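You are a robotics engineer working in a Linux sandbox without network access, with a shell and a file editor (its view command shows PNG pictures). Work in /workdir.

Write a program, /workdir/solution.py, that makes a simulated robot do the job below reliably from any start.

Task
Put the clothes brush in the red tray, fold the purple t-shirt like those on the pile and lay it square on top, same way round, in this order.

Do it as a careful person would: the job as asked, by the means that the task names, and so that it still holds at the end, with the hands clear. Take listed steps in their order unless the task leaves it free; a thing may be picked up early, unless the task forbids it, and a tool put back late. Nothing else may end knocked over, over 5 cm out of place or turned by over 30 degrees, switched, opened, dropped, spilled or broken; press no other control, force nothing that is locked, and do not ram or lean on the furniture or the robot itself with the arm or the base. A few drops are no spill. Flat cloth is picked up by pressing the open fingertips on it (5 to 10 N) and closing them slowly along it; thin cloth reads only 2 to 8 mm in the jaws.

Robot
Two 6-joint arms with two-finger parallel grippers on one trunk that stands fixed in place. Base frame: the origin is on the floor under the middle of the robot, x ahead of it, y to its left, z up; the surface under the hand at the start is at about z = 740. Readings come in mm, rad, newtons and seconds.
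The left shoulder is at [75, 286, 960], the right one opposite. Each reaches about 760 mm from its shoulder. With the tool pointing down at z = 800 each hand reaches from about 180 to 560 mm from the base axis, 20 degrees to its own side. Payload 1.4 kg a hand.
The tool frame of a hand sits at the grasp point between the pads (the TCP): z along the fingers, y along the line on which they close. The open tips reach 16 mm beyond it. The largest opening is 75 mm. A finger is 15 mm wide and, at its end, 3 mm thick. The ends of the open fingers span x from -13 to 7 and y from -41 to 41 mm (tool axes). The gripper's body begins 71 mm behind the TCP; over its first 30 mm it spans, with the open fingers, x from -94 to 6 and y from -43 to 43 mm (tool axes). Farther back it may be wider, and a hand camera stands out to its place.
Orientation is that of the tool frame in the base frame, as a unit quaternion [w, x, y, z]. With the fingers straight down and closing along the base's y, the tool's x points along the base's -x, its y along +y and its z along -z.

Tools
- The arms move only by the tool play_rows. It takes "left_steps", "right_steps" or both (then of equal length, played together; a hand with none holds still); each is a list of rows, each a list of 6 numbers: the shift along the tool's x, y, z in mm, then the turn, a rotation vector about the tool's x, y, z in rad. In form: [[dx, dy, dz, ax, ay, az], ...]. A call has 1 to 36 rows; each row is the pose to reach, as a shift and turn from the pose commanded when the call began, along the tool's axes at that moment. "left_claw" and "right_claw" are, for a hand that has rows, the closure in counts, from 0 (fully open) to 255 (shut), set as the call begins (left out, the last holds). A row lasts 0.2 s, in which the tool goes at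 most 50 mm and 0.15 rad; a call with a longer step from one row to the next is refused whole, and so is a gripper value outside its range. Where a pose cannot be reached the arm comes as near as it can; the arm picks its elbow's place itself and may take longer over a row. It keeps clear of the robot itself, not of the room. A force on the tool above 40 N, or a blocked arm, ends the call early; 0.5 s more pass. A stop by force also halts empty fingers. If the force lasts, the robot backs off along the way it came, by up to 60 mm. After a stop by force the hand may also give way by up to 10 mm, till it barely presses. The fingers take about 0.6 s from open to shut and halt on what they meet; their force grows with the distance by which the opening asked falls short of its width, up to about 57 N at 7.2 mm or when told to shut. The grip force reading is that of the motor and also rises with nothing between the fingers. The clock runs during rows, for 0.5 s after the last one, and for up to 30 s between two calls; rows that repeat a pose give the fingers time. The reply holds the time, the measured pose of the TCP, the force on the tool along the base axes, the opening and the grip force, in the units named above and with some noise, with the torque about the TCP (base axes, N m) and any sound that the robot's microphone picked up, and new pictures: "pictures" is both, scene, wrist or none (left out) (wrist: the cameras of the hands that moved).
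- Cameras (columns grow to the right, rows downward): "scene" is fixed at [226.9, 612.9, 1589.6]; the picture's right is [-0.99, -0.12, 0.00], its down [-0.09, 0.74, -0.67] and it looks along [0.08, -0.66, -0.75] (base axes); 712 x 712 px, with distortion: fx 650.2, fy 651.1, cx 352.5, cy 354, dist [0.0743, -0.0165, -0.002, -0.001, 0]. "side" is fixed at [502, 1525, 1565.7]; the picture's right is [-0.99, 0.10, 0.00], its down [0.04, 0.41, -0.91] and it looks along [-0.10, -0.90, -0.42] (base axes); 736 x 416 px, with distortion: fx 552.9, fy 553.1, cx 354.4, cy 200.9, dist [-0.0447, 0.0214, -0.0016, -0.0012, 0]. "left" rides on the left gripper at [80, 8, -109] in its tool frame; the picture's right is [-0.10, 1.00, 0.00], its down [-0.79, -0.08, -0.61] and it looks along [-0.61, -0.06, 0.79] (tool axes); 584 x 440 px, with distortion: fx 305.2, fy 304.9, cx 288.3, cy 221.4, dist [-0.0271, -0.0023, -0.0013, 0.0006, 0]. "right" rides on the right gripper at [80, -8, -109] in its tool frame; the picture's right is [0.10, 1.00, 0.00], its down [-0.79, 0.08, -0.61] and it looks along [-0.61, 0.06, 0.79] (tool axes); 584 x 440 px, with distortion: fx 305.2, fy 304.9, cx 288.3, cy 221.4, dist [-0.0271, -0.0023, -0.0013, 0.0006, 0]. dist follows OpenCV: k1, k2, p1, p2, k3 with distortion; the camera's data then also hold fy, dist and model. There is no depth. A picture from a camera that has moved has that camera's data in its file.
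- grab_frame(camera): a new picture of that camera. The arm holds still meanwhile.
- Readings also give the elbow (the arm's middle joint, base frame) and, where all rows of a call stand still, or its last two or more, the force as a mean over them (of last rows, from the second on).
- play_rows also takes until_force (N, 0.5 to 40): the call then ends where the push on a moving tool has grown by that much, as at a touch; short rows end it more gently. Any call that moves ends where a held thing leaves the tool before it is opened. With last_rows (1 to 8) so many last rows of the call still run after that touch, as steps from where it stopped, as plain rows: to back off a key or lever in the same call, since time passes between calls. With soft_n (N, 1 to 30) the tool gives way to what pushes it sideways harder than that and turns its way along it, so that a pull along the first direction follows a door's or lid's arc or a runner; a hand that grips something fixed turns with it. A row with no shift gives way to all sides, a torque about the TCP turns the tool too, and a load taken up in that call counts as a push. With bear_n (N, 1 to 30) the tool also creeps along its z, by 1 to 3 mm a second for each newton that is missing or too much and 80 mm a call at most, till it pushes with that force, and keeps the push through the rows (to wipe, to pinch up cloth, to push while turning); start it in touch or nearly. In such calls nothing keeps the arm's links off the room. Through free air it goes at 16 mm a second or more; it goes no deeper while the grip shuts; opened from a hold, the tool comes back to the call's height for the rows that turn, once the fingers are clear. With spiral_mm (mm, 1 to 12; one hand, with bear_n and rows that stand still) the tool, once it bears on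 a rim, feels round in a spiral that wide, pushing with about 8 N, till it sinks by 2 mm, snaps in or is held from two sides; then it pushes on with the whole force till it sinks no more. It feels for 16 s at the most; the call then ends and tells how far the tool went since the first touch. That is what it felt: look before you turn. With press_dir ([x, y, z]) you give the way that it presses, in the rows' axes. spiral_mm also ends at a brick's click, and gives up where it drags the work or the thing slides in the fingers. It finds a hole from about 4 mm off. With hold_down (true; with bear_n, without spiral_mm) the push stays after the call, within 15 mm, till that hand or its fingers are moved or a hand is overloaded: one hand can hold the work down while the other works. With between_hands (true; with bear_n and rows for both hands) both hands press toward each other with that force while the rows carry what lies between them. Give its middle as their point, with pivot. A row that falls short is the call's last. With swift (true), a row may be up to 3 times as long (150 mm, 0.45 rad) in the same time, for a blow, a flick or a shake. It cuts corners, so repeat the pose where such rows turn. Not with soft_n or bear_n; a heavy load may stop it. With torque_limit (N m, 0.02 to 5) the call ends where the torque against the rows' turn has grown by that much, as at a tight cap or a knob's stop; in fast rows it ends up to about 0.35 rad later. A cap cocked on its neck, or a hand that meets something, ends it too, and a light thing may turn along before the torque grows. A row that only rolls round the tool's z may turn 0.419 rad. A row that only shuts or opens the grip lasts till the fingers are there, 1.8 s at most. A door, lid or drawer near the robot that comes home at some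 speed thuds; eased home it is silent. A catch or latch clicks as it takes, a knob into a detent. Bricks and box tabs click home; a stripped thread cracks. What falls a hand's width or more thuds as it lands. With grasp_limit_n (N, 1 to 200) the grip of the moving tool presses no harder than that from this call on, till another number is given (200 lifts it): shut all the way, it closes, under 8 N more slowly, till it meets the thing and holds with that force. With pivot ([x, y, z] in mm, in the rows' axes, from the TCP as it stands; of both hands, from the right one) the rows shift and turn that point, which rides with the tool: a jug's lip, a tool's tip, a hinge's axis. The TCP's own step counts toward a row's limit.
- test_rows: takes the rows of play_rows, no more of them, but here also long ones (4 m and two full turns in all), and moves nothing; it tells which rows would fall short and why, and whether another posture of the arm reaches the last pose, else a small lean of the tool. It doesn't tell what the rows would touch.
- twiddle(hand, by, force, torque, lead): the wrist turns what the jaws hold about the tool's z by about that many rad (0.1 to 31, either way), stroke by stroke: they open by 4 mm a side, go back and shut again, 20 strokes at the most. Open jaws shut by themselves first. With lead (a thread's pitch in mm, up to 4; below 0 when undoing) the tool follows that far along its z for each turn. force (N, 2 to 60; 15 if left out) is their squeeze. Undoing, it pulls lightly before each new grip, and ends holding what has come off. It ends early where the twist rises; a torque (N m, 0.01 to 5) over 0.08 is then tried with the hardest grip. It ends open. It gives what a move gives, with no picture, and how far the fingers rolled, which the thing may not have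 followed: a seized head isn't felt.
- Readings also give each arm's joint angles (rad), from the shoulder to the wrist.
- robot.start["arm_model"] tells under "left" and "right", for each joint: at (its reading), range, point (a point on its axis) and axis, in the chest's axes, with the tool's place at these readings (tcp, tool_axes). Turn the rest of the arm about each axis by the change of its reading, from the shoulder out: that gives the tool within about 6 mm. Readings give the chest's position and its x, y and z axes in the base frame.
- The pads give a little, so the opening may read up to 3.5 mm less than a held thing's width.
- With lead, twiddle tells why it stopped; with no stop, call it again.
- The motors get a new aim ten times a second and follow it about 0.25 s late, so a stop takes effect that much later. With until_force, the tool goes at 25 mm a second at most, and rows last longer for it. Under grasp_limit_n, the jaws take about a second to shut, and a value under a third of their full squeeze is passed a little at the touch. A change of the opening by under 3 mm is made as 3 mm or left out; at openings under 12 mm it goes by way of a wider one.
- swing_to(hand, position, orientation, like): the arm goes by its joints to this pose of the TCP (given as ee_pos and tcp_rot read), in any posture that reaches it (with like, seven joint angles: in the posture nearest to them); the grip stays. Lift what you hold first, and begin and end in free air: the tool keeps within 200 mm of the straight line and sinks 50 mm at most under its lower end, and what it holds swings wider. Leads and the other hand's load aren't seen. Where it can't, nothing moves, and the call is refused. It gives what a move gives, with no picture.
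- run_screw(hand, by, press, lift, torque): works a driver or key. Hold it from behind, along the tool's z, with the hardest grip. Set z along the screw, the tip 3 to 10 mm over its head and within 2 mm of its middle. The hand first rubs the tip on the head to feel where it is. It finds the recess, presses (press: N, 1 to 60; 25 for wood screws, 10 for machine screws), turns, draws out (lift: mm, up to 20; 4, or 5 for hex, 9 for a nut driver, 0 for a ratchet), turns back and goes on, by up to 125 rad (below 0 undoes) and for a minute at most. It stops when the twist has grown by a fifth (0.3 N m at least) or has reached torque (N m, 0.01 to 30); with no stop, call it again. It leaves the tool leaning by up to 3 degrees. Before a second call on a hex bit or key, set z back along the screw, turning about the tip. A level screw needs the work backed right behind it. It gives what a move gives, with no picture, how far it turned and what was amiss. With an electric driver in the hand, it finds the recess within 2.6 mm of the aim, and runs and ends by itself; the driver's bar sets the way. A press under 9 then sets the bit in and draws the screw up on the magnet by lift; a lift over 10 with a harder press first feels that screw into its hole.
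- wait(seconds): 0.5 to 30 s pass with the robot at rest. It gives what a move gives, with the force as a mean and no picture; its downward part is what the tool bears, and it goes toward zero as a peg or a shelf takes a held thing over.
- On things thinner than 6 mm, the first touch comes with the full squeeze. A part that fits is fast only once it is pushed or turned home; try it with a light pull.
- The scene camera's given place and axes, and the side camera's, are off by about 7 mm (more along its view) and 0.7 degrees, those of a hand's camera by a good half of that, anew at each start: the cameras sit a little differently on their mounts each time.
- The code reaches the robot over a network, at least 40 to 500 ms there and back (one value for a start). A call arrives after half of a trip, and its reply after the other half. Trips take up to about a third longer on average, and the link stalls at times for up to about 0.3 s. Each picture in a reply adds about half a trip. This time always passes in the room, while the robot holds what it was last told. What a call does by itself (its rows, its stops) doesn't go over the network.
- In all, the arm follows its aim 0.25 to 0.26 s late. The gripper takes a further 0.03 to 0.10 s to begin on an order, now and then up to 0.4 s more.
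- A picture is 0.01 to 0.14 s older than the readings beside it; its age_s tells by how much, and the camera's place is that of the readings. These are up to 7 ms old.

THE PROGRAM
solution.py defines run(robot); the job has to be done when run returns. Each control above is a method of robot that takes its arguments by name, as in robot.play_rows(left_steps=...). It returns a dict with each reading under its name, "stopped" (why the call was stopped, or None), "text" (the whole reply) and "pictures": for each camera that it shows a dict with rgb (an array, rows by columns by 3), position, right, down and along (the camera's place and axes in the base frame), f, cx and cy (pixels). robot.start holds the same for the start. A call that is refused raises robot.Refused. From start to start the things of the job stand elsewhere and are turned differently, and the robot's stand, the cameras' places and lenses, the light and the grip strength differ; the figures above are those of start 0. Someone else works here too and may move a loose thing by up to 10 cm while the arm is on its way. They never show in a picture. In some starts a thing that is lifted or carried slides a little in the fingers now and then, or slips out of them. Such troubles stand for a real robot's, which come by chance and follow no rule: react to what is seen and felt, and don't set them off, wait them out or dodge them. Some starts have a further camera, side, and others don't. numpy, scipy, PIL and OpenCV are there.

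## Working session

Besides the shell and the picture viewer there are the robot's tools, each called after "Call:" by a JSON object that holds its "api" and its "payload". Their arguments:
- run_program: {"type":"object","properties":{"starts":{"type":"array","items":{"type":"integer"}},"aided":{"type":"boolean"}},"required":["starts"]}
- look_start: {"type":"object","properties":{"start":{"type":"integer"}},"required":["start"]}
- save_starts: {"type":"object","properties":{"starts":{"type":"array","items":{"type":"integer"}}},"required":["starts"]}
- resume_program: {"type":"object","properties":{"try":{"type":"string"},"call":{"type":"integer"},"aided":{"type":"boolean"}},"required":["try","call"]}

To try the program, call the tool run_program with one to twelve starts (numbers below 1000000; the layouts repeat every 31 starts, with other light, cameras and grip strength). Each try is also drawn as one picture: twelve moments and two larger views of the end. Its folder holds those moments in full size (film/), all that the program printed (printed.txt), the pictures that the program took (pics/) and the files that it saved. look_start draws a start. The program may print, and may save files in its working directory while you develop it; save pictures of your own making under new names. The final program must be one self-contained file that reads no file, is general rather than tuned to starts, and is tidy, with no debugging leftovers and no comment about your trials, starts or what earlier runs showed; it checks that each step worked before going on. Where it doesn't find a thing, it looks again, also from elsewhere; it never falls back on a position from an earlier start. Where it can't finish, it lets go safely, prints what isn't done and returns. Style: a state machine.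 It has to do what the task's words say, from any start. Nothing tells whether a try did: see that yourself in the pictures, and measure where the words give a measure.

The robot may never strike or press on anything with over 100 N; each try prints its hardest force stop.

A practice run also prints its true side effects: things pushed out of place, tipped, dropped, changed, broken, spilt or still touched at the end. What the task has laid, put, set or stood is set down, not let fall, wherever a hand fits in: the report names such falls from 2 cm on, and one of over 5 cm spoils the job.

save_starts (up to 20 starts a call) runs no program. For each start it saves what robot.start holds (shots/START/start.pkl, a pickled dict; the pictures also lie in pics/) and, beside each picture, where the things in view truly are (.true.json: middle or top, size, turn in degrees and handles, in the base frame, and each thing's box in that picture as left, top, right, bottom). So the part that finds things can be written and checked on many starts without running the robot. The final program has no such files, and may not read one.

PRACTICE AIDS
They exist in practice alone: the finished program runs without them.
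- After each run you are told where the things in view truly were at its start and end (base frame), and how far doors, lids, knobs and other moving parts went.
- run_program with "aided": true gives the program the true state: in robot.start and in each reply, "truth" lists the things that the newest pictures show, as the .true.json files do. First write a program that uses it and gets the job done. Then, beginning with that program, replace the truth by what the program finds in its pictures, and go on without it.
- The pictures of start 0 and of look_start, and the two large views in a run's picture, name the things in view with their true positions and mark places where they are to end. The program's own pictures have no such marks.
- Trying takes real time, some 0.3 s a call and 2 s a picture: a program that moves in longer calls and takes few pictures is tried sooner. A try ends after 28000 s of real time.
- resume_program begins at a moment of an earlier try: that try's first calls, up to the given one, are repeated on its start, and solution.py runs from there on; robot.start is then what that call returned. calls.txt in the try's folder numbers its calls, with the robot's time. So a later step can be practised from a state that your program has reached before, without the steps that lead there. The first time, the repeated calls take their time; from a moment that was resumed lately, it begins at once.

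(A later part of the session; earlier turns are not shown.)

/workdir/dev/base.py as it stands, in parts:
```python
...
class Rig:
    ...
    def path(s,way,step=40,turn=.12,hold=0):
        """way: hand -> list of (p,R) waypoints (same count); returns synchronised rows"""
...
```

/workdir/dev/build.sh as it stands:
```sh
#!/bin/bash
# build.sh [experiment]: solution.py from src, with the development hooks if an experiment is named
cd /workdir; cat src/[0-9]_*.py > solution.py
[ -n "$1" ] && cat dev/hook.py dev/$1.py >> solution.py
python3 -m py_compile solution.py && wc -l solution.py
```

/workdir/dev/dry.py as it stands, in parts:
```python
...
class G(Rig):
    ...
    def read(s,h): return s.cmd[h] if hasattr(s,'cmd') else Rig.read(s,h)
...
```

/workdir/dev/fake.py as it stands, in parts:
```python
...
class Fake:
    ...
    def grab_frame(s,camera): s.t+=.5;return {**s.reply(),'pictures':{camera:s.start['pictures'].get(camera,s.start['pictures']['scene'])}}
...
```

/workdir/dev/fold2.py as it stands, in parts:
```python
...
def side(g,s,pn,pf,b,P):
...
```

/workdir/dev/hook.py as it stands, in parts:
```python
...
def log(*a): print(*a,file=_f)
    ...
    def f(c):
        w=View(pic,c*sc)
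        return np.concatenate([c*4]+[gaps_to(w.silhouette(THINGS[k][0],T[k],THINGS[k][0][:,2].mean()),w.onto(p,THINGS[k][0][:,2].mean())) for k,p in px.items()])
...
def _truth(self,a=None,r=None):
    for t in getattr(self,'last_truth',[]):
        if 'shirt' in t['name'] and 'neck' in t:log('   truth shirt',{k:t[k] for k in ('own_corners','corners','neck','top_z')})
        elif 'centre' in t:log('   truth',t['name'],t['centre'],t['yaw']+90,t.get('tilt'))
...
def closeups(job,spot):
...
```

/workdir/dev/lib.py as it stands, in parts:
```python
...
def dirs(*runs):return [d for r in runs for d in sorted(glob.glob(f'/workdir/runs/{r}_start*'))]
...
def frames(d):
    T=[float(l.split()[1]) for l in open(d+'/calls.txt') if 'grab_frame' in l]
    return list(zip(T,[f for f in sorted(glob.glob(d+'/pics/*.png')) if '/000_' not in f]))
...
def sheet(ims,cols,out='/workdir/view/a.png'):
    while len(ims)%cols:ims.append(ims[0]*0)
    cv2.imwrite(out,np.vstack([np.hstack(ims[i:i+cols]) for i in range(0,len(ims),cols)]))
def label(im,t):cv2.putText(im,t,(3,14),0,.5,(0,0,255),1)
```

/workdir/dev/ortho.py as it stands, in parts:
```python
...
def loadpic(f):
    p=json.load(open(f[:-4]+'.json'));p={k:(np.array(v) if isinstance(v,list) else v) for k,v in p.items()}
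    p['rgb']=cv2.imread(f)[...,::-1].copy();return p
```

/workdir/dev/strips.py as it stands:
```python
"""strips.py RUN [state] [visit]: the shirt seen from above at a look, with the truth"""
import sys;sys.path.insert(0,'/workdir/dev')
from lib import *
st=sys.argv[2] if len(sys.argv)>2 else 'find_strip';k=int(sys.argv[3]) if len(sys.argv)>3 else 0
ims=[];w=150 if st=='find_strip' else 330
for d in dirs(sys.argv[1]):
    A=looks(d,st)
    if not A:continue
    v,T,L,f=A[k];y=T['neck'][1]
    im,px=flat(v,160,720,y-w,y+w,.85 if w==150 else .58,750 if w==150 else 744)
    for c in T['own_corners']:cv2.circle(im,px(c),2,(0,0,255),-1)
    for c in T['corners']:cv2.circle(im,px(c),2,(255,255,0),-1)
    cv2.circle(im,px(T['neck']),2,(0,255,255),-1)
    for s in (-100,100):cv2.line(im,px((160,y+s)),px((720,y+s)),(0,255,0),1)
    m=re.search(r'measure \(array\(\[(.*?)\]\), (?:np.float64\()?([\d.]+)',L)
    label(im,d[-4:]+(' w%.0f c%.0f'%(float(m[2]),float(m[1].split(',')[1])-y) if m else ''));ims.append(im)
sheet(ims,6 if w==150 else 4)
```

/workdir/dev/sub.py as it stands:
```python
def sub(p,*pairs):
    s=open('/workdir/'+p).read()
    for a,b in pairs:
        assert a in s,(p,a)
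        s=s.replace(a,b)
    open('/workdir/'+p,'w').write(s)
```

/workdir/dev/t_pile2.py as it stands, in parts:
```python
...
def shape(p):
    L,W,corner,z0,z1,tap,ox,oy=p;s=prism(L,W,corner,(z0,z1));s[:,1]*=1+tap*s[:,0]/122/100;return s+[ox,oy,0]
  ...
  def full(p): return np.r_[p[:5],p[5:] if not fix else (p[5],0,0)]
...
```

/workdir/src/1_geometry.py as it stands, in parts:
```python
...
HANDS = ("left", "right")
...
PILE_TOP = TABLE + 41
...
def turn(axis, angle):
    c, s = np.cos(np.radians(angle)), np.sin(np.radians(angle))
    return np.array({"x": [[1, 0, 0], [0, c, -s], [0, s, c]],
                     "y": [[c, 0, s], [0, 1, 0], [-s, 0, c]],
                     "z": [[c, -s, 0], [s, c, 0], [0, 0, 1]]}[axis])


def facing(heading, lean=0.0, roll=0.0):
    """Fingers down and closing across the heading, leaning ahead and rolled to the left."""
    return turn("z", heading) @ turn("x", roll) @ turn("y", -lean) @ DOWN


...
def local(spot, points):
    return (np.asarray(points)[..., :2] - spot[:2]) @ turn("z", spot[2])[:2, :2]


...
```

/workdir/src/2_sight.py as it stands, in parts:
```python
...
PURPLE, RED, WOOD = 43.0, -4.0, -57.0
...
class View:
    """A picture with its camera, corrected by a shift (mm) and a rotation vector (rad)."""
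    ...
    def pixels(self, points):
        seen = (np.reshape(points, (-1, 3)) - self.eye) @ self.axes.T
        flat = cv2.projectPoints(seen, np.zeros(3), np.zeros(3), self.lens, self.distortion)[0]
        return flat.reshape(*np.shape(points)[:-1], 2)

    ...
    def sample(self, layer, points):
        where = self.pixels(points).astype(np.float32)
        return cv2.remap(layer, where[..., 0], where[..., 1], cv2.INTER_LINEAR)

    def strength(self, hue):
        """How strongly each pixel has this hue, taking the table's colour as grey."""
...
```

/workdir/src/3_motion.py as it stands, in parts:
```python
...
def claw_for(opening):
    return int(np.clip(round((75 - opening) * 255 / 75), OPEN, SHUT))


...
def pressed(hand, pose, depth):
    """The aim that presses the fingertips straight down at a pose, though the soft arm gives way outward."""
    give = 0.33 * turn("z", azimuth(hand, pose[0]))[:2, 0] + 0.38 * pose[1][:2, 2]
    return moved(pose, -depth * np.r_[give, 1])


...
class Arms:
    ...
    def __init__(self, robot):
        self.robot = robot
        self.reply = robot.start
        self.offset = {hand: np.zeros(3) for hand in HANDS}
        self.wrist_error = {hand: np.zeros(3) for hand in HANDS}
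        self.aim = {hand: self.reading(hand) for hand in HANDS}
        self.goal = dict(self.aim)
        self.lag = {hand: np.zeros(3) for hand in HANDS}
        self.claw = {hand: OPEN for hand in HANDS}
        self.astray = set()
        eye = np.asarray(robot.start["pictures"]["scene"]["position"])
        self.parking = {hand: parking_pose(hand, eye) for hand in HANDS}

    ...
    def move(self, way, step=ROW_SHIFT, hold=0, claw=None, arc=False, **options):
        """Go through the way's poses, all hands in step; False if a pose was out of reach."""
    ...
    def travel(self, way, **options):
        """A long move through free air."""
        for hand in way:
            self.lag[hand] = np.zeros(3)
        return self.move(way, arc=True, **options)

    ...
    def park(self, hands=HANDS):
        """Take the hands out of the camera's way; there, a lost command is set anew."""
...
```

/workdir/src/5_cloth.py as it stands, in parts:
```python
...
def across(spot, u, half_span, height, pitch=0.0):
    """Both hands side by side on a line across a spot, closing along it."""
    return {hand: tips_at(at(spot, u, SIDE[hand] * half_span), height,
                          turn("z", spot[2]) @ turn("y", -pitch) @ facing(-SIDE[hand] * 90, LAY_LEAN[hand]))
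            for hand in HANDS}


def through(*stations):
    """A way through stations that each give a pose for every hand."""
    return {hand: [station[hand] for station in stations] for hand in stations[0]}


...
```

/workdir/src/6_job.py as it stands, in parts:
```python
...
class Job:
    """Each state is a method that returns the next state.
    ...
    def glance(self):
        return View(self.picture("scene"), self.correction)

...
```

```bash
cd /workdir; grep -h TROUBLE runs/030_*/log.txt; python3 dev/t_sc.py 030; python3 dev/tops.py 030 | cut -c1-60; cp view/a.png view/b.png; python3 dev/strips.py 030
```

```text
2086 pinch head  -0.8 (strip  -1.2) | neck table    2 (planned    2) hang   -3 diff   -5 | tilt*200   5 | hem table    0 hang   -2 [array([ 0.9,  0.3, -2.2]), array([-2.2, -2.1,  1.1])]
2087 pinch head   0.4 (strip  -0.1) | neck table    0 (planned    2) hang   11 diff   11 | tilt*200   4 | hem table   -0 hang   21 [array([-3.8, -0. , -1.5]), array([ 0.7, -1.7, -0.9])]
2088 pinch head  -1.7 (strip  -0.6) | neck table    5 (planned   -1) hang    8 diff    3 | tilt*200   6 | hem table   -4 hang   28 [array([1.6, 2.7, 0.4]), array([-1.7, -2.2,  1.4])]
2089 pinch head  -0.2 (strip  -0.8) | neck table   -7 (planned   -4) hang   -6 diff    1 | tilt*200   7 | hem table   -4 hang   32 [array([ 2.9, -0.6, -7.4]), array([-1.4, -1.8,  0.9])]
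2090 pinch head  -0.6 (strip   0.6) | neck table   -3 (planned   -7) hang   -8 diff   -5 | tilt*200   6 | hem table   -7 hang   12 [array([-0.9,  3.1, -0.8]), array([ 1.6, -1. , -2.6])]
2091 pinch head  -1.4 (strip   0.3) | neck table   -6 (planned  -13) hang  -19 diff  -13 | tilt*200   9 | hem table   -8 hang   17 [array([2.3, 2.9, 6.3]), array([-2.3, -1. ,  1. ])]
2092 pinch head   0.0 (strip   0.1) | neck table    3 (planned    2) hang   13 diff   10 | tilt*200  10 | hem table   -2 hang   10 [array([-0.2, -0.4,  0.2]), array([ 3.9, -2.9, -3. ])]
2093 pinch head   0.4 (strip   0.3) | neck table   -0 (planned    1) hang   -3 diff   -3 | tilt*200   6 | hem table   -5 hang   15 [array([2.2, 3.2, 4.9]), array([ 1.1, -3.8, -2.7])]
2094 pinch head  -2.2 (strip  -0.9) | neck table   10 (planned    5) hang   18 diff    8 | tilt*200  10 | hem table   -3 hang   22 [array([-3. ,  3.4, -0.1]), array([ 6.3, -2.7, -0.7])]
2095 pinch head  -1.5 (strip  -0.7) | neck table    4 (planned    2) hang   -7 diff  -12 | tilt*200   7 | hem table   -7 hang    5 [array([ 0.7, -0. , -1.4]), array([-0.2, -2.3, -1.1])]
2096 pinch head   0.6 (strip  -0.2) | neck table    2 (planned    4) hang   -1 diff   -3 | tilt*200   7 | hem table    1 hang   13 [array([-3.6, -0.3,  0.2]), array([-2.3, -1.1, -0.9])]
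2097 pinch head  -4.0 (strip  -2.2) | neck table   16 (planned    9) hang    0 diff  -16 | tilt*200   3 | hem table   -6 hang   13 [array([ 0.9, -0.5, -0.5]), array([ 3.1, -1.5,  2.8])]
[ 2.1 -0.   0.2  6.7 -3.8 15.5] [ 6.   5.6 10.1  2.2  2.9  8.9]
[[ 1.    0.81  0.53 -0.21  0.02 -0.16]
 [ 0.81  1.    0.64 -0.32  0.45 -0.19]
 [ 0.53  0.64  1.    0.16  0.53  0.23]
 [-0.21 -0.32  0.16  1.   -0.05  0.14]
 [ 0.02  0.45  0.53 -0.05  1.   -0.12]
 [-0.16 -0.19  0.23  0.14 -0.12  1.  ]]
2086 true neck [101.4   1.1] middle [-11.2  -0.3] corners [[
2087 true neck [101.3  -0.8] middle [-8.8  2.8] corners [[-1
2088 true neck [95.2  8.3] middle [-11.9   8.2] corners [[-1
2089 true neck [104.9  -0.6] middle [-9.8  9.5] corners [[-1
2090 true neck [99.9 -8.7] middle [-16.   -0.7] corners [[-1
2091 true neck [103.  -17.2] middle [-9.3 -4.4] corners [[-1
2092 true neck [104.    3.5] middle [-10.4  -0.9] corners [[
2093 true neck [100.9 -15.2] middle [-13.   -6.3] corners [[
2094 true neck [97.  8.] middle [-16.  -3.] corners [[99.0, 
2095 true neck [104.1  -2.3] middle [-10.1  -1.3] corners [[
2096 true neck [103.3  -2.8] middle [-11.4  -2.8] corners [[
2097 true neck [101.9  -5.1] middle [-13.2  -2.1] corners [[
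```

View /workdir/view/b.png

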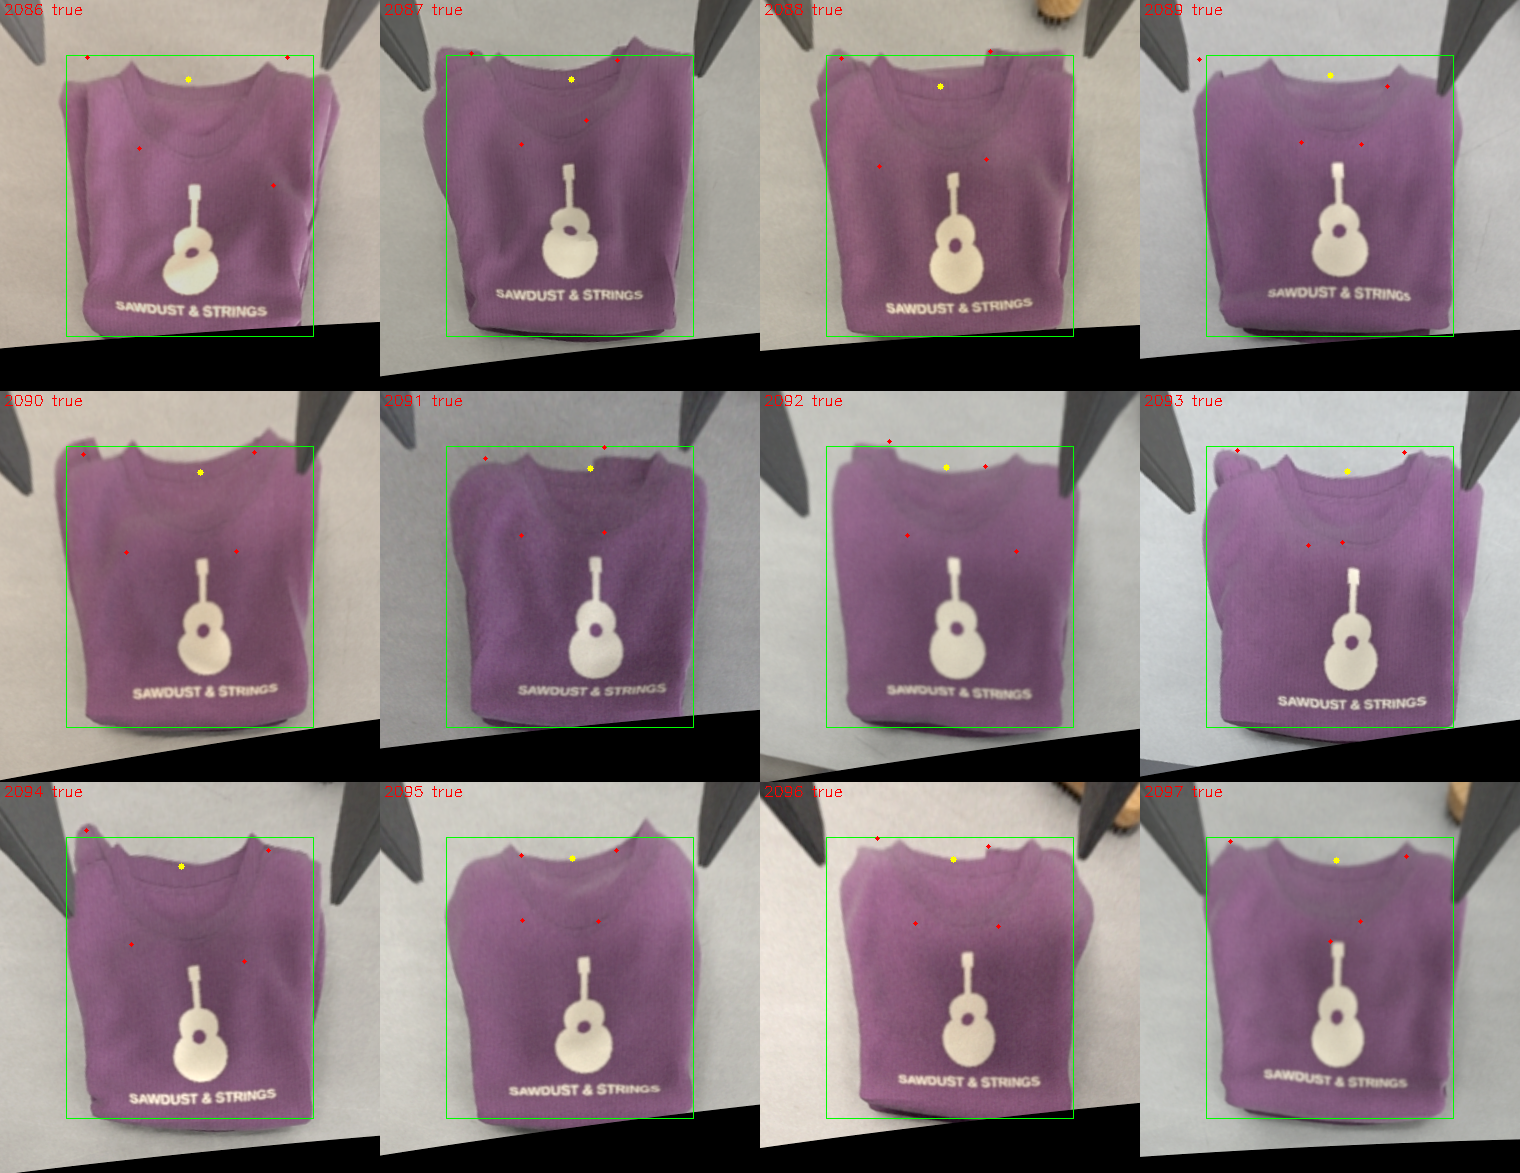

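View /workdir/view/a.png

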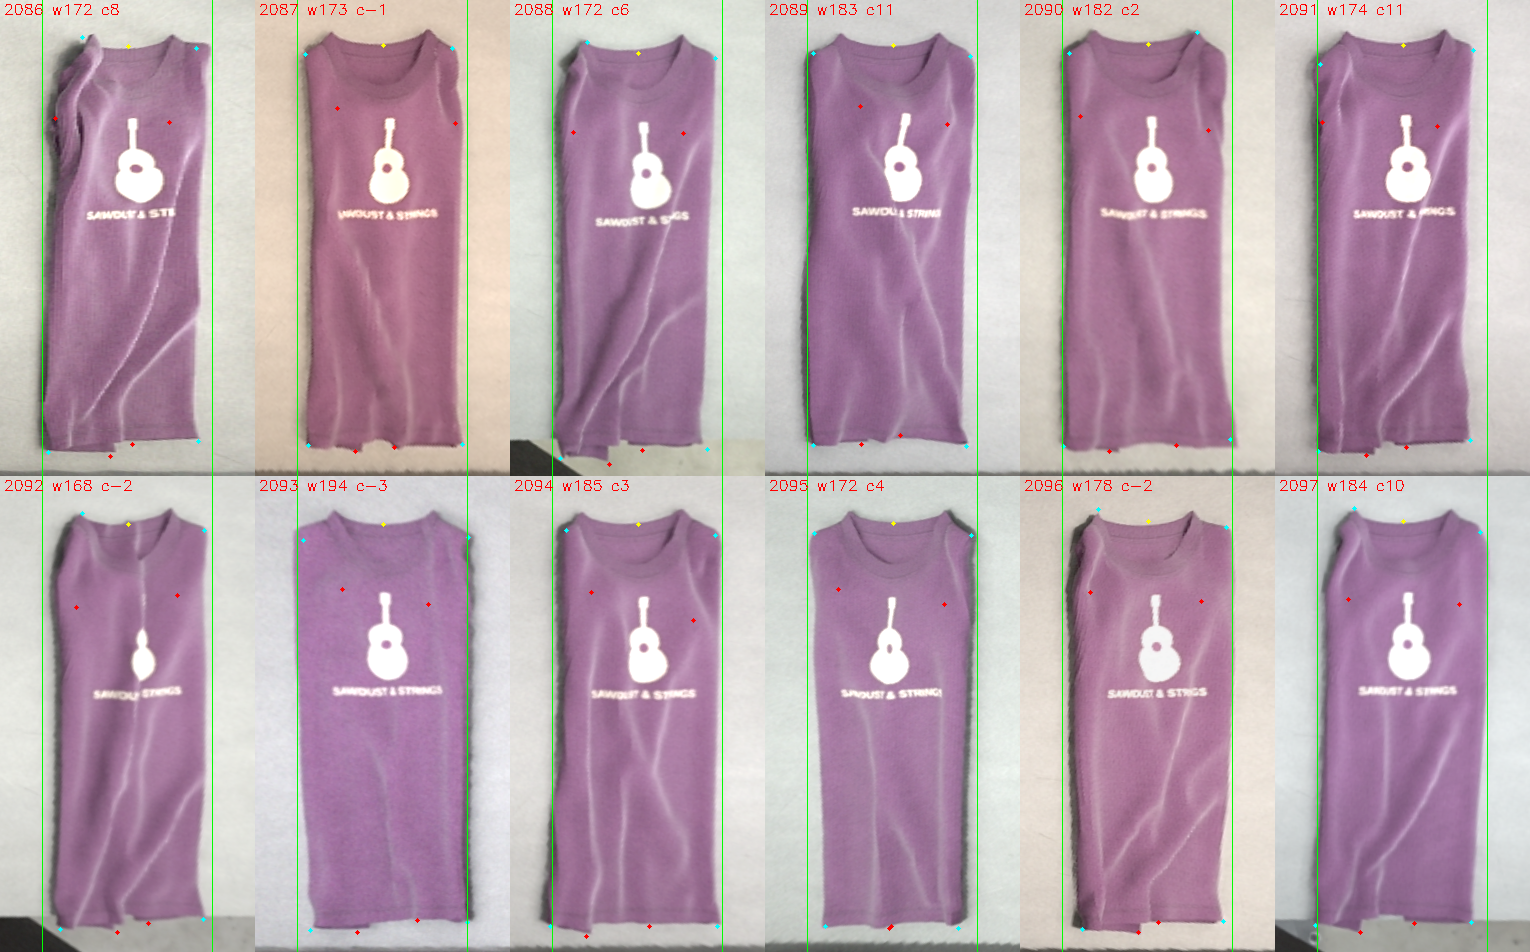

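```bash
cd /workdir; cat > dev/widths.py <<'E'
"""widths.py RUN...: outline of the stack in the pile's frame from the close-up"""
import sys,pickle;sys.path.insert(0,'/workdir/dev')
from lib import *
R={}
for d in dirs(*sys.argv[1:]):
    fs=sorted(glob.glob(d+'/top*.pkl'))
    if not fs:continue
    o=pickle.load(open(fs[0],'rb'));v=View(o['pic'],o['c']);T=o['truth']
    top=[t for t in T if 'folded' in t['name'] and 'centre' in t and t['centre'][2]>765];sh=[t for t in T if 'neck' in t][0]
    spot=np.r_[top[0]['centre'][:2],top[0]['yaw']+90] if top else o['spot']
    U,V=np.meshgrid(np.arange(-170,171.),np.arange(-170,171.),indexing='ij')
    P=spot[:2]+np.stack([U,V],-1)@turn('z',spot[2])[:2,:2].T
    m=(v.sample(v.strength(PURPLE),np.concatenate([P,np.full(U.shape+(1,),790.)],-1))>.25).astype(np.uint8)
    c=max(cv2.findContours(cv2.morphologyEx(m,cv2.MORPH_OPEN,np.ones((3,3))),cv2.RETR_EXTERNAL,cv2.CHAIN_APPROX_NONE)[0],key=len)[:,0][:,::-1]-170.
    w=[(c[abs(c[:,0]-u)<1.5,1].max(),c[abs(c[:,0]-u)<1.5,1].min()) for u in (-95,-50,0,50,85)]
    L=open(d+'/log.txt').read();var=L.split('\n')[0].split('} {')[0][8:]
    C=local(spot,np.array(sh['corners']));ms=re.findall(r'measure \(array\(\[.*?\]\), (?:np.float64\()?([\d.]+)',L)
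    row=[a-b for a,b in w]+[np.ptp(c[:,1]),c[:,1].max(),c[:,1].min(),c[:,0].max(),C[:,0].min(),float(ms[-1]),sh['top_z']]
    R.setdefault(var,[]).append((d[-4:],row,C.round().astype(int).tolist(),local(spot,np.array(sh['neck']))))
print('      w-95 w-50 w0 w50 w85 | box left right | far near | strip top')
for k,v in R.items():
    print(k)
    for n,r,C,nk in v:print('  ',n,np.round(r).astype(int),'neck',nk.round(),C)
    print('   mean',np.mean([x[1] for x in v],0).round().astype(int))
E
python3 dev/widths.py 030 029
```

```text
      w-95 w-50 w0 w50 w85 | box left right | far near | strip top
{'HEM_PINCH': (26.0, 88.0), 'SHOULDER_PINCH': (442.0, 89.0), 'CREASE_ROLL': 0, 'MIDDLE_SPREAD': 10
   2086 [ 190  199  213  229  240  242  113 -129  115 -123  172  819] neck [101.   1.] [[-123, -77], [110, -115], [111, 121], [-109, 89]]
   2089 [ 201  207  217  228  224  231  117 -114  117 -115  183  820] neck [105.  -1.] [[-115, -103], [90, -104], [113, 119], [-115, 91]]
   2092 [ 185  189  201  211  212  213  101 -112  124 -122  168  815] neck [104.   3.] [[-122, -92], [100, -99], [117, 90], [-111, 86]]
   2095 [ 190  191  210  215  206  220  107 -113  135 -122  172  821] neck [104.  -2.] [[-113, -94], [92, -99], [101, 86], [-122, 80]]
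   mean [ 192  196  210  221  220  226  110 -117  123 -120  174  819]
{'HEM_PINCH': (26.0, 88.0), 'SHOULDER_PINCH': (442.0, 89.0), 'CREASE_ROLL': 0, 'MIDDLE_SPREAD': 4
   2087 [ 180  191  209  230  226  233  126 -107  137 -125  173  822] neck [101.  -1.] [[-125, -88], [97, -103], [115, 113], [-116, 84]]
   2090 [ 191  192  209  222  227  229  116 -113  136 -122  182  818] neck [100.  -9.] [[-116, -95], [84, -107], [103, 119], [-122, 84]]
   2093 [ 206  208  229  239  231  242  110 -132  118 -117  194  822] neck [101. -15.] [[-117, -98], [101, -113], [114, 99], [-113, 91]]
   2096 [ 183  183  192  215  206  217   94 -123  120 -125  178  820] neck [103.  -3.] [[-125, -94], [106, -99], [116, 95], [-112, 87]]
   mean [ 190  194  210  226  222  230  112 -119  128 -122  182  820]
{'HEM_PINCH': (26.0, 94.0), 'SHOULDER_PINCH': (442.0, 89.0), 'CREASE_ROLL': 0, 'MIDDLE_SPREAD': 8
   2088 [ 192  199  211  220  223  228  120 -108  128 -122  172  815] neck [95.  8.] [[-118, -86], [122, -86], [119, 114], [-122, 93]]
   2091 [ 184  191  204  220  218  222  103 -119  115 -120  174  821] neck [103. -17.] [[-120, -94], [107, -108], [107, 93], [-114, 84]]
   2094 [ 196  198  218  222  214  223  106 -117  133 -125  185  818] neck [97.  8.] [[99, -97], [123, 100], [-118, 86], [-125, -93]]
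   2097 [ 192  197  210  223  213  227  109 -118  119 -125  185  821] neck [102.  -5.] [[-125, -90], [86, -104], [119, 97], [-113, 96]]
   mean [ 191  196  211  221  217  225  110 -116  124 -123  179  819]
{
   2074 [ 197  206  227  242  230  244  111 -133  116 -126  183  815] neck [ 97. -25.] [[77, -129], [114, 82], [-119, 85], [-126, -99]]
   2076 [ 188  197  212  222  222  227  102 -125  128 -121  183  817] neck [103. -30.] [[-121, -94], [86, -118], [91, 103], [-109, 79]]
   2078 [ 173  185  199  213  214  217  112 -105  112 -133  166  821] neck [99.  7.] [[-133, -84], [94, -105], [84, 109], [-131, 76]]
   2080 [ 182  191  203  208  209  213  110 -103  108 -130  158  816] neck [98.  4.] [[-130, -74], [84, -97], [93, 107], [-123, 89]]
   2082 [ 180  189  196  214  173  218  108 -110  114 -136  162  819] neck [99. -2.] [[89, -111], [72, 118], [-114, 82], [-136, -45]]
   2084 [ 192  212  231  233  213  236  110 -126  109 -136  185  823] neck [84. 24.] [[-115, -95], [86, -121], [94, 97], [-136, 79]]
   mean [ 185  197  211  222  210  226  109 -117  114 -130  173  818]
{'SLEEVE_TRACK': ((75, 95), (200, 188), (100, 72), (30, 11), (0, 2))
   2075 [ 185  191  198  209  212  215   98 -117  136 -118  170  820] neck [106.   5.] [[-112, -93], [109, -82], [107, 108], [-118, 69]]
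   2077 [ 188  197  205  214  217  218   96 -122  125 -123  180  817] neck [107.  -7.] [[92, -111], [116, 91], [-112, 86], [-123, -90]]
   2079 [ 184  190  210  228  217  231  114 -117  121 -122  178  819] neck [101. -15.] [[-122, -87], [88, -107], [107, 102], [-115, 92]]
   2081 [ 180  187  194  202  205  206   90 -116  128 -128  165  818] neck [107. -11.] [[-128, -80], [95, -103], [91, 92], [-121, 76]]
   2083 [ 174  185  197  207  194  214  118  -96  127 -130  160  821] neck [95. 12.] [[-115, -85], [94, -72], [95, 108], [-130, 64]]
   2085 [ 178  193  207  218  209  218   91 -127  137 -120  155  818] neck [104. -39.] [[-120, -78], [91, -121], [117, 92], [-112, 72]]
   mean [ 182  190  202  213  209  217  101 -116  129 -123  168  819]
```

```bash
cd /workdir; cat > dev/profile.py <<'E'
"""profile.py RUN: the stack as the side camera (or the scene camera) shows it at the end"""
import sys,pickle;sys.path.insert(0,'/workdir/dev')
from lib import *
ims=[]
for d in dirs(sys.argv[1]):
    fs=sorted(glob.glob(d+'/top*.pkl'))
    if not fs:continue
    o=pickle.load(open(fs[0],'rb'));F=[f for t,f in frames(d) if f.endswith('side.png')]
    if not F:continue
    p=loadpic(F[-1]);v=View(p,np.zeros(6));c=v.pixels(np.r_[o['spot'][:2],785.]).astype(int)
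    im=p['rgb'][c[1]-32:c[1]+32,c[0]-50:c[0]+50,::-1].astype(np.float32);im=(np.clip(im/np.percentile(im,80),0,1)**.7*255).astype(np.uint8)
    im=cv2.resize(im,None,fx=4.5,fy=4.5,interpolation=cv2.INTER_CUBIC);label(im,d[-4:]);ims.append(im)
sheet(ims,3)
E
python3 dev/profile.py 030; grep -h "truth shirt" runs/030_start2086/log.txt | grep -o "'top_z.*"; ls runs/030_start2086 runs/030_start2086/film; python3 -c "
import pickle;o=pickle.load(open('runs/030_start2086/top0.pkl','rb'));print([t for t in o['truth']])"
```

```text
'top_z': 747.0}
'top_z': 746.0}
'top_z': 746.0}
'top_z': 760.0}
'top_z': 770.0}
'top_z': 770.0}
'top_z': 1037.0}
'top_z': 819.0}
runs/030_start2086:
calls.txt
film
film.png
log.txt
pics
printed.txt
solution.py
top0.pkl

runs/030_start2086/film:
00_0s.png
01_16s.png
02_35s.png
03_49s.png
04_60s.png
05_67s.png
06_87s.png
07_98s.png
08_113s.png
09_131s.png
10_160s.png
11_178s.png
[{'name': 'clothes brush', 'centre': [736.0, -230.0, 757.0], 'size': [44.0, 130.0, 34.0], 'yaw': 73.0, 'tilt': 0, 'foot_top_z': [740.0, 774.0]}, {'name': 'red tray', 'top': [315.0, 445.0, 744.0], 'size': [102.0, 182.0], 'yaw': -90.0}, {'name': 'purple t-shirt', 'centre': [332.0, -223.0, 795.0], 'corners': [[234.0, -316.0, 802.0], [470.0, -317.0, 789.0], [434.0, -84.0, 787.0], [221.0, -150.0, 802.0]], 'top_z': 819.0, 'own_corners': [[448.0, -114.0, 781.0], [475.0, -286.0, 782.0], [377.0, -171.0, 787.0], [363.0, -291.0, 801.0]], 'lies_open': 0.28, 'neck': [443.0, -204.0, 794.0]}, {'name': 'folded purple t-shirt', 'centre': [343.0, -221.0, 771.0], 'size': [215.0, 244.0, 21.0], 'yaw': -81.0, 'tilt': 0, 'foot_top_z': [761.0, 781.0]}, {'name': 'red tray', 'centre': [315.0, 445.0, 754.0], 'size': [110.0, 190.0, 28.0], 'yaw': -90.0, 'tilt': 0, 'foot_top_z': [740.0, 768.0]}, {'name': 'folded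 purple t-shirt', 'centre': [344.0, -221.0, 750.0], 'size': [215.0, 244.0, 21.0], 'yaw': -85.0, 'tilt': 0, 'foot_top_z': [738.0, 762.0]}]
```

View /workdir/view/a.png

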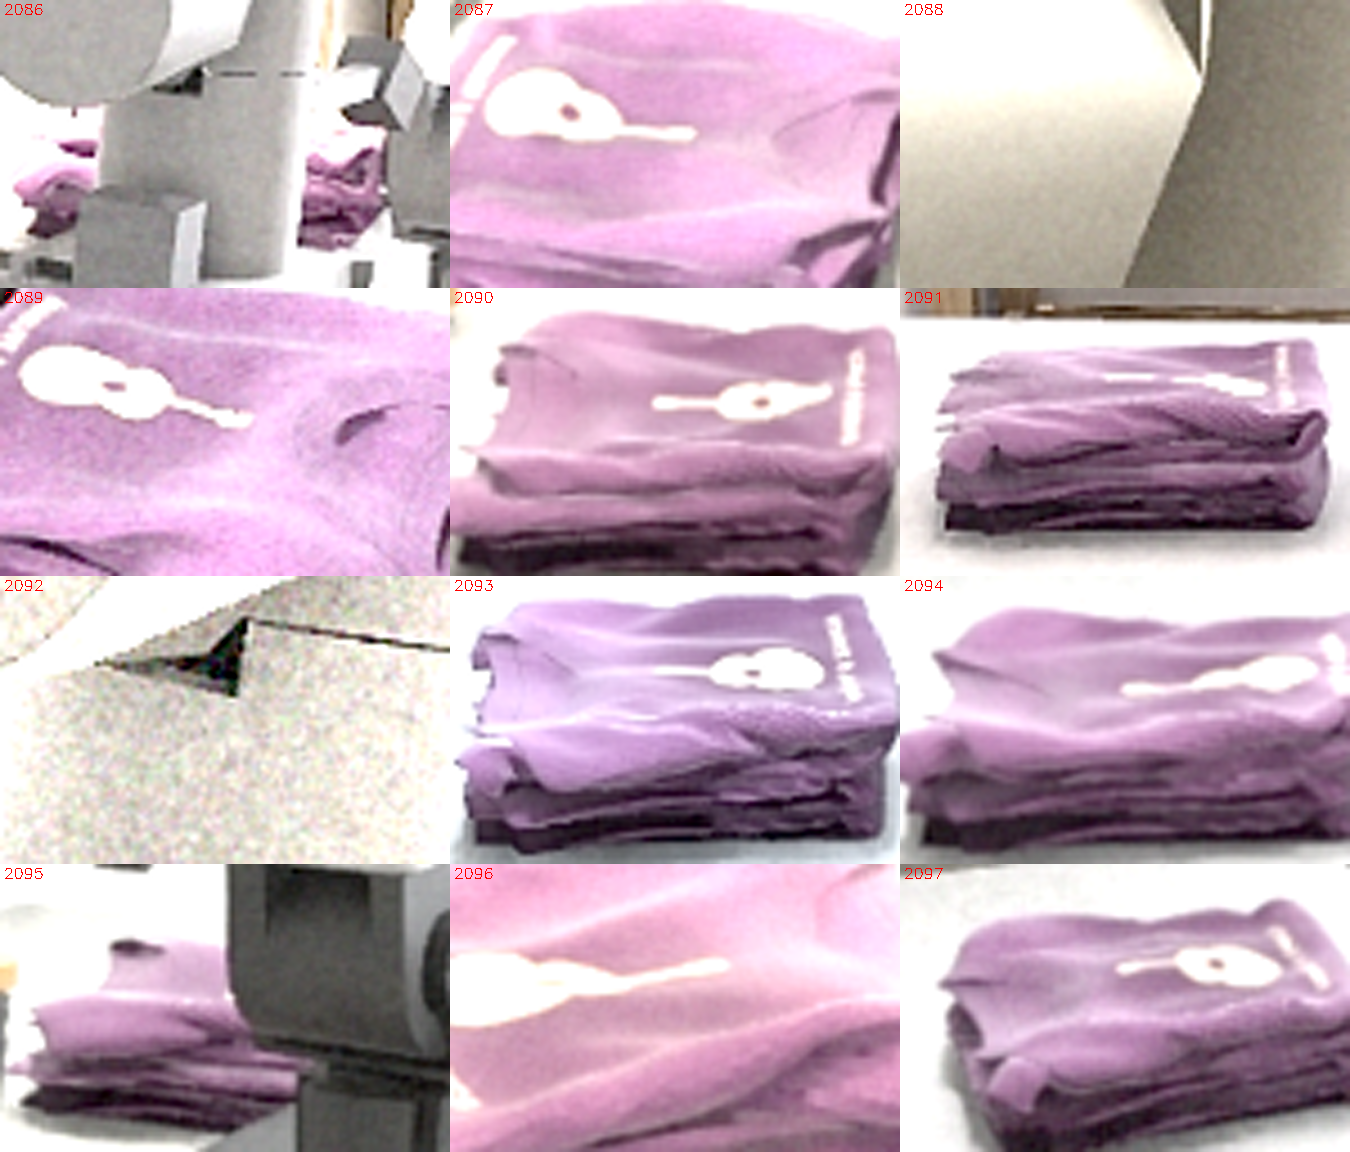

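```bash
cd /workdir; tail -3 runs/030_start2090/calls.txt | cut -c1-150; grep calib runs/030_start2090/log.txt; cat > dev/exp031.py <<'E'
def run(robot):
    j=Job(robot);A=j.arms
    L=open('/workdir/runs/030_start2090/log.txt').read();l=[x for x in L.split('\n') if x.startswith('calib')][0]
    v=[np.array(x.replace(',',' ').split(),float) for x in re.findall(r'\[(.*?)\]',l)]
    j.correction=np.r_[v[0],np.radians(v[1])];A.offset=dict(left=v[2],right=v[3]);A.wrist_error=dict(left=np.radians(v[4]),right=np.radians(v[5]))
    A.astray=set(HANDS);A.park()
    pile=pickle.load(open('/workdir/runs/030_start2090/top0.pkl','rb'))['spot']
    j.glance();_truth(j)
    A.travel({"left": [(np.array([300.0, 100, 930]), facing(-50, 15))],"right": [(np.array([320.0, -380, 930]), facing(20, 10))]},claw=claw_for(60))
    for u in (-80,-20,45):
        up=across(pile,u,82,PILE_TOP+60);down=across(pile,u,82,PILE_TOP+2)
        A.move(through(up),step=30);A.move(through(down),step=15,hold=4);A.move(through(up),step=20)
        j.glance();_truth(j)
    A.move(through(across(pile,45,90,PILE_TOP+100)))
    A.travel({"left": [(np.array([300.0, 100, 930]), facing(-50, 15))],"right": [(np.array([320.0, -380, 930]), facing(20, 10))]})
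    A.park();closeups(j,pile);j.glance();_truth(j)
E
python3 - <<'E'
import sys;sys.path.insert(0,'/workdir/dev')
from sub import sub
sub('src/3_motion.py',('''np.asarray(robot.start["pictures"]["scene"]["position"])''','''np.asarray(robot.start["pictures"]["scene"]["position"])'''))
E
grep -n "grab_frame" runs/030_start2090/calls.txt | tail -4 | cut -c1-120; dev/build.sh exp031
```

```text
78 141.9 s grab_frame
79 142.1 s grab_frame
80 144.9 s play_rows
STATE calibrate 0.0 cpu 0.4
[2] move<travel<gauge_wrist<calibrate rows=25 t=9.8 real=6 stop=None
[3] move<shift<gauge_wrist<calibrate rows=3 t=11.2 real=1 stop=None
[7] move<touch<g<calibrate rows=4 t=18.9 real=9 stop=None
[11] move<touch<g<calibrate rows=4 t=25.5 real=13 stop=None
[12] move<travel<gauge_wrist<calibrate rows=22 t=30.6 real=5 stop=None
[13] move<shift<gauge_wrist<calibrate rows=3 t=32.1 real=2 stop=None
[17] move<touch<g<calibrate rows=4 t=37.7 real=9 stop=None
[21] move<touch<g<calibrate rows=4 t=43.5 real=11 stop=None
calib [-1.8  0.8 -3.2] [0.2 0.6 0.1] {'left': array([-1.3,  0.4,  0. ]), 'right': array([ 1.5, -0.4,  0. ])} {'left': array([-0.9,  3.1, -0.8]), 'right': array([ 1.6, -1. , -2.6])}
69:69 124.6 s grab_frame
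70:70 124.7 s grab_frame
78:78 141.9 s grab_frame
79:79 142.1 s grab_frame
1378 solution.py
```

```bash
cd /workdir; python3 - <<'E'
import sys;sys.path.insert(0,'/workdir/dev')
from sub import sub
sub('dev/exp031.py',("    j=Job(robot);A=j.arms","    robot.start['pictures']=robot.grab_frame(camera='scene')['pictures']\n    j=Job(robot);A=j.arms"),("if x.startswith('calib')","if x.startswith('calib [')"))
E
dev/build.sh exp031
```

```text
1379 solution.py
```

Call:
{"api": "resume_program", "payload": {"try": "030_start2090", "call": 80, "aided": true}}

```text
start 2090: the program ran to its end; ended at 180 s after 24 calls; force stops 0; side effects: tee pile was pushed out of place; picture: runs/031_start2090/film.png
truly, at the start (base frame, mm): clothes brush middle [619.0, -464.0, 757.0], turned 71.0 degrees; red tray top [315.0, 295.0, 744.0], turned -90.0 degrees; purple t-shirt middle [444.0, -40.0, 742.0], its own corners (two of the hem, then the upper outer ends) [[184.0, 142.0, 742.0], [184.0, -222.0, 743.0], [571.0, -315.0, 743.0], [571.0, 234.0, 743.0]], the middle of its top edge [668.0, -40.0, 742.0], 100% lying open; folded purple t-shirt middle [355.0, -415.0, 771.0], turned -99.0 degrees; folded purple t-shirt middle [353.0, -419.0, 750.0], turned -102.0 degrees; red tray middle [315.0, 295.0, 754.0], turned -90.0 degrees
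truly, at the end (base frame, mm): clothes brush middle [619.0, -464.0, 757.0], turned 71.0 degrees; red tray top [315.0, 295.0, 744.0], turned -90.0 degrees; purple t-shirt middle [349.0, -216.0, 792.0], its own corners (two of the hem, then the upper outer ends) [[478.0, -118.0, 789.0], [484.0, -269.0, 792.0], [395.0, -158.0, 796.0], [398.0, -255.0, 794.0]], the middle of its top edge [463.0, -222.0, 791.0], 28% lying open; red tray middle [315.0, 295.0, 754.0], turned -90.0 degrees
```

```bash
cd /workdir; grep -E "truth shirt|tip" runs/031_start2090/log.txt | sed -E "s/.*'top_z'/top_z/; s/ off .* F / F /" | cut -c1-110 | head -40; python3 dev/tops.py 031; cp view/a.png view/b.png; python3 dev/widths.py 031; python3 dev/profile.py 031; python3 -c "
import cv2,numpy as np
a=cv2.imread('/workdir/view/a.png')[:,:450];b=cv2.imread('/workdir/view/b.png')[:,:380];a=cv2.resize(a,(a.shape[1]*b.shape[0]//a.shape[0],b.shape[0]));cv2.imwrite('/workdir/view/a.png',np.hstack([a,b]))"
```

```text
top_z: 818.0}
    left tip [302.7  98.2 912.6] F [1.9, -1.2, -0.3] w 59.7 0.1
    right tip [ 323.8 -381.   913.2] F [-1.7, 0.7, -0.6] w 59.7 0.0
    left tip [ 287.4 -134.3  845.9] F [1.7, -0.7, -0.7] w 59.7 0.0
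    right tip [ 291.8 -303.9  844.9] F [1.4, -0.9, 1.5] w 59.7 0.0
    left tip [ 288.3 -139.5  794. ] F [-0.3, 0.6, 1.4] w 59.7 0.0
    right tip [ 295.1 -302.3  789.7] F [-0.8, 0.5, 3.0] w 59.7 0.0
    left tip [ 286.3 -137.   840.5] F [-0.5, 0.4, -0.8] w 59.7 0.1
    right tip [ 289.2 -301.6  840.6] F [0.3, -0.2, -2.0] w 59.7 0.0
top_z: 817.0}
    left tip [ 345.3 -136.   845.8] F [-4.6, 4.9, -0.3] w 59.7 0.0
    right tip [ 351.5 -299.4  844.2] F [1.4, -0.2, -1.2] w 59.7 0.2
    left tip [ 350.  -139.6  796.9] F [-0.7, -0.1, 1.7] w 59.7 0.0
    right tip [ 353.9 -300.1  790.9] F [-0.1, 0.0, 3.0] w 59.7 0.0
    left tip [ 346.6 -134.2  843.2] F [-0.4, 0.5, -1.7] w 59.7 0.1
    right tip [ 349.6 -299.6  840.9] F [-0.1, -0.6, -3.2] w 59.7 0.1
top_z: 815.0}
    left tip [ 408.8 -132.3  845.6] F [-5.3, 4.0, -0.4] w 59.7 0.1
    right tip [ 416.8 -299.7  844.1] F [-3.9, 1.5, -1.1] w 59.7 0.0
    left tip [ 411.4 -136.2  796.4] F [-0.7, 0.8, 1.8] w 59.7 0.8
    right tip [ 420.1 -298.8  791.6] F [0.1, -0.6, 1.8] w 59.7 0.3
    left tip [ 409.4 -132.9  839.8] F [-4.7, 3.7, -1.2] w 59.7 0.2
    right tip [ 414.8 -297.5  840.6] F [-0.1, 0.3, -1.3] w 59.7 0.1
top_z: 812.0}
    left tip [ 410.8 -126.2  880.4] F [2.3, -3.0, -0.5] w 59.7 0.0
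    right tip [ 415.6 -304.5  882.2] F [-1.1, 0.4, -1.4] w 59.7 0.0
    left tip [304.7  94.4 914.7] F [1.6, -2.2, 1.0] w 59.7 0.0
    right tip [ 324.5 -379.6  914.7] F [0.4, 0.3, -0.7] w 59.7 0.0
    left tip [ 85.6 573.6 904.9] F [0.1, -3.1, -0.7] w 59.7 0.0
    right tip [  85.6 -571.   904.7] F [0.6, -3.4, 0.7] w 59.7 0.1
    right tip [ 274.2 -219.8 1021.9] F [0.1, -0.7, -1.6] w 74.6 0.1
top_z: 812.0}
    right tip [  83.2 -573.   908.3] F [-0.4, 2.7, 0.0] w 74.6 0.0
top_z: 812.0}
2090 true neck [96.9 -8.7] middle [-17.   -0.7] corners [[-121.0, -96.0], [82.0, -110.0], [102.0, 122.0], [-123.0, 88.0]] spot err [ 3.  -2.   0.7]Traceback (most recent call last):
  File "/workdir/dev/widths.py", line 18, in <module>
    row=[a-b for a,b in w]+[np.ptp(c[:,1]),c[:,1].max(),c[:,1].min(),c[:,0].max(),C[:,0].min(),float(ms[-1]),sh['top_z']]
                                                                                                     ~~^^^^
IndexError: list index out of range
Traceback (most recent call last):
  File "/workdir/dev/profile.py", line 13, in <module>
    sheet(ims,3)
    ~~~~~^^^^^^^
  File "/workdir/dev/lib.py", line 27, in sheet
    cv2.imwrite(out,np.vstack([np.hstack(ims[i:i+cols]) for i in range(0,len(ims),cols)]))
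                    ~~~~~~~~~^^^^^^^^^^^^^^^^^^^^^^^^^^^^^^^^^^^^^^^^^^^^^^^^^^^^^^^^^^^^
ValueError: need at least one array to concatenate
```

View /workdir/view/a.png

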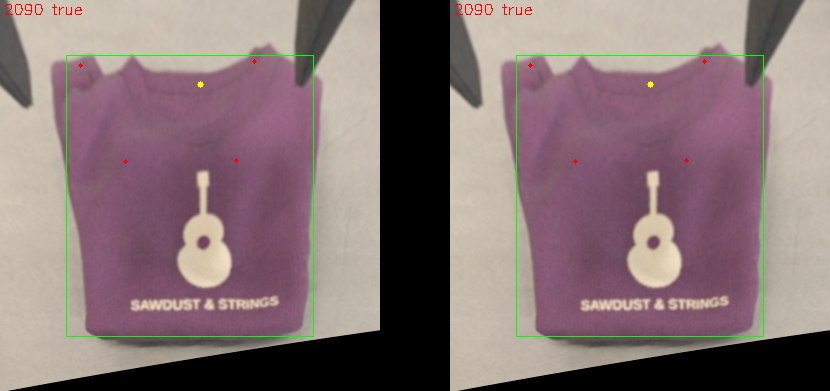

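```bash
cd /workdir; python3 - <<'E'
import sys;sys.path.insert(0,'/workdir/dev')
from sub import sub
sub('dev/exp031.py',("for u in (-80,-20,45):","for u in (-82,-52,10,40,-82):"),("down=across(pile,u,82,PILE_TOP+2)","down={h:pressed(h,p,16) for h,p in across(pile,u,80,PILE_TOP+8).items()};mid=across(pile,u,80,PILE_TOP+12)"),("A.move(through(down),step=15,hold=4);A.move(through(up),step=20)","A.move(through(mid,down),step=15,hold=4);A.move(through(mid,up),step=20)"),("up=across(pile,u,82","up=across(pile,u,80"))
sub('dev/widths.py',("float(ms[-1])","float((ms or [0])[-1])"))
E
dev/build.sh exp031
```

```text
1379 solution.py
```

Call:
{"api": "resume_program", "payload": {"try": "030_start2090", "call": 80, "aided": true}}

```text
start 2090: the program ran to its end; ended at 194 s after 32 calls; force stops 0; side effects: tee pile was pushed out of place; picture: runs/032_start2090/film.png
truly, at the start (base frame, mm): clothes brush middle [619.0, -464.0, 757.0], turned 71.0 degrees; red tray top [315.0, 295.0, 744.0], turned -90.0 degrees; purple t-shirt middle [444.0, -40.0, 742.0], its own corners (two of the hem, then the upper outer ends) [[184.0, 142.0, 742.0], [184.0, -222.0, 743.0], [571.0, -315.0, 743.0], [571.0, 234.0, 743.0]], the middle of its top edge [668.0, -40.0, 742.0], 100% lying open; folded purple t-shirt middle [355.0, -415.0, 771.0], turned -99.0 degrees; folded purple t-shirt middle [353.0, -419.0, 750.0], turned -102.0 degrees; red tray middle [315.0, 295.0, 754.0], turned -90.0 degrees
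truly, at the end (base frame, mm): clothes brush middle [619.0, -464.0, 757.0], turned 71.0 degrees; red tray top [315.0, 295.0, 744.0], turned -90.0 degrees; purple t-shirt middle [349.0, -217.0, 792.0], its own corners (two of the hem, then the upper outer ends) [[478.0, -117.0, 788.0], [484.0, -269.0, 792.0], [394.0, -157.0, 795.0], [399.0, -256.0, 793.0]], the middle of its top edge [461.0, -222.0, 790.0], 28% lying open; red tray middle [315.0, 295.0, 754.0], turned -90.0 degrees
```

```bash
cd /workdir; grep -E "truth shirt|tip.* 7[0-9][0-9]\.[0-9 ]\] off" runs/032_start2090/log.txt | sed -E "s/.*'top_z'/top_z/; s/ off .* F / F /" | cut -c1-110 | head -40; python3 dev/widths.py 031 032 | cut -c1-150; python3 dev/tops.py 032 >/dev/null; python3 - <<'E'
import cv2,numpy as np,glob,sys
sys.path.insert(0,'/workdir/dev')
from lib import *
ims=[]
for d in ('030','032'):
    f=sorted(glob.glob(f'/workdir/runs/{d}_start2090/pics/*side.png'))[-1];p=loadpic(f);c=View(p,np.zeros(6)).pixels(np.r_[360,-216,785.]).astype(int)
    im=p['rgb'][c[1]-32:c[1]+33,c[0]-56:c[0]+56,::-1].astype(np.float32);im=(np.clip(im/np.percentile(im,90),0,1)**.7*255).astype(np.uint8);ims.append(cv2.resize(im,(600,391),interpolation=cv2.INTER_CUBIC))
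cv2.imwrite('/workdir/view/a.png',np.hstack(ims+[cv2.imread('/workdir/view/a.png')[:,:380]]))
E
```

```text
top_z: 818.0}
    left tip [ 286.4 -138.2  789.7] F [-0.2, 0.2, 3.0] w 59.5 0.0
    right tip [ 291.1 -300.7  787.7] F [-2.0, 0.5, 14.6] w 59.7 0.0
top_z: 818.0}
    left tip [ 316.4 -140.4  793.5] F [-0.6, 0.3, 4.8] w 59.5 0.0
    right tip [ 321.7 -300.8  788.2] F [-0.6, 0.4, 13.2] w 59.7 0.0
top_z: 818.0}
    left tip [ 376.6 -139.1  794.6] F [1.3, -0.4, 5.9] w 59.7 0.2
    right tip [ 384.7 -298.8  788.7] F [0.0, -0.3, 9.3] w 59.7 0.1
top_z: 813.0}
    left tip [ 407.8 -137.2  794.6] F [0.4, -0.6, 5.8] w 59.7 0.1
    right tip [ 415.  -298.3  788.9] F [2.6, 0.2, 9.1] w 59.8 0.4
top_z: 812.0}
    left tip [ 286.8 -140.2  790.7] F [-0.2, 0.1, 4.5] w 59.7 0.0
    right tip [ 290.8 -299.9  788.1] F [-1.2, -0.2, 15.9] w 59.7 0.0
top_z: 810.0}
top_z: 810.0}
top_z: 810.0}
      w-95 w-50 w0 w50 w85 | box left right | far near | strip top
 clothes brush [619.0, -464.0, 757.0] 161.0 0
   2090 [ 191  197  210  225  231  234  120 -114  131 -123    0  812] neck [97. -9.] [[-121, -96], [82, -110], [102, 122], [-123, 88]]
   2090 [ 193  199  211  225  233  234  118 -116  128 -124    0  810] neck [ 95. -10.] [[-121, -95], [80, -112], [103, 120], [-124, 90]]
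   mean [ 192  198  210  225  232  234  119 -115  130 -124    0  811]Traceback (most recent call last):
  File "<stdin>", line 6, in <module>
IndexError: list index out of range
```

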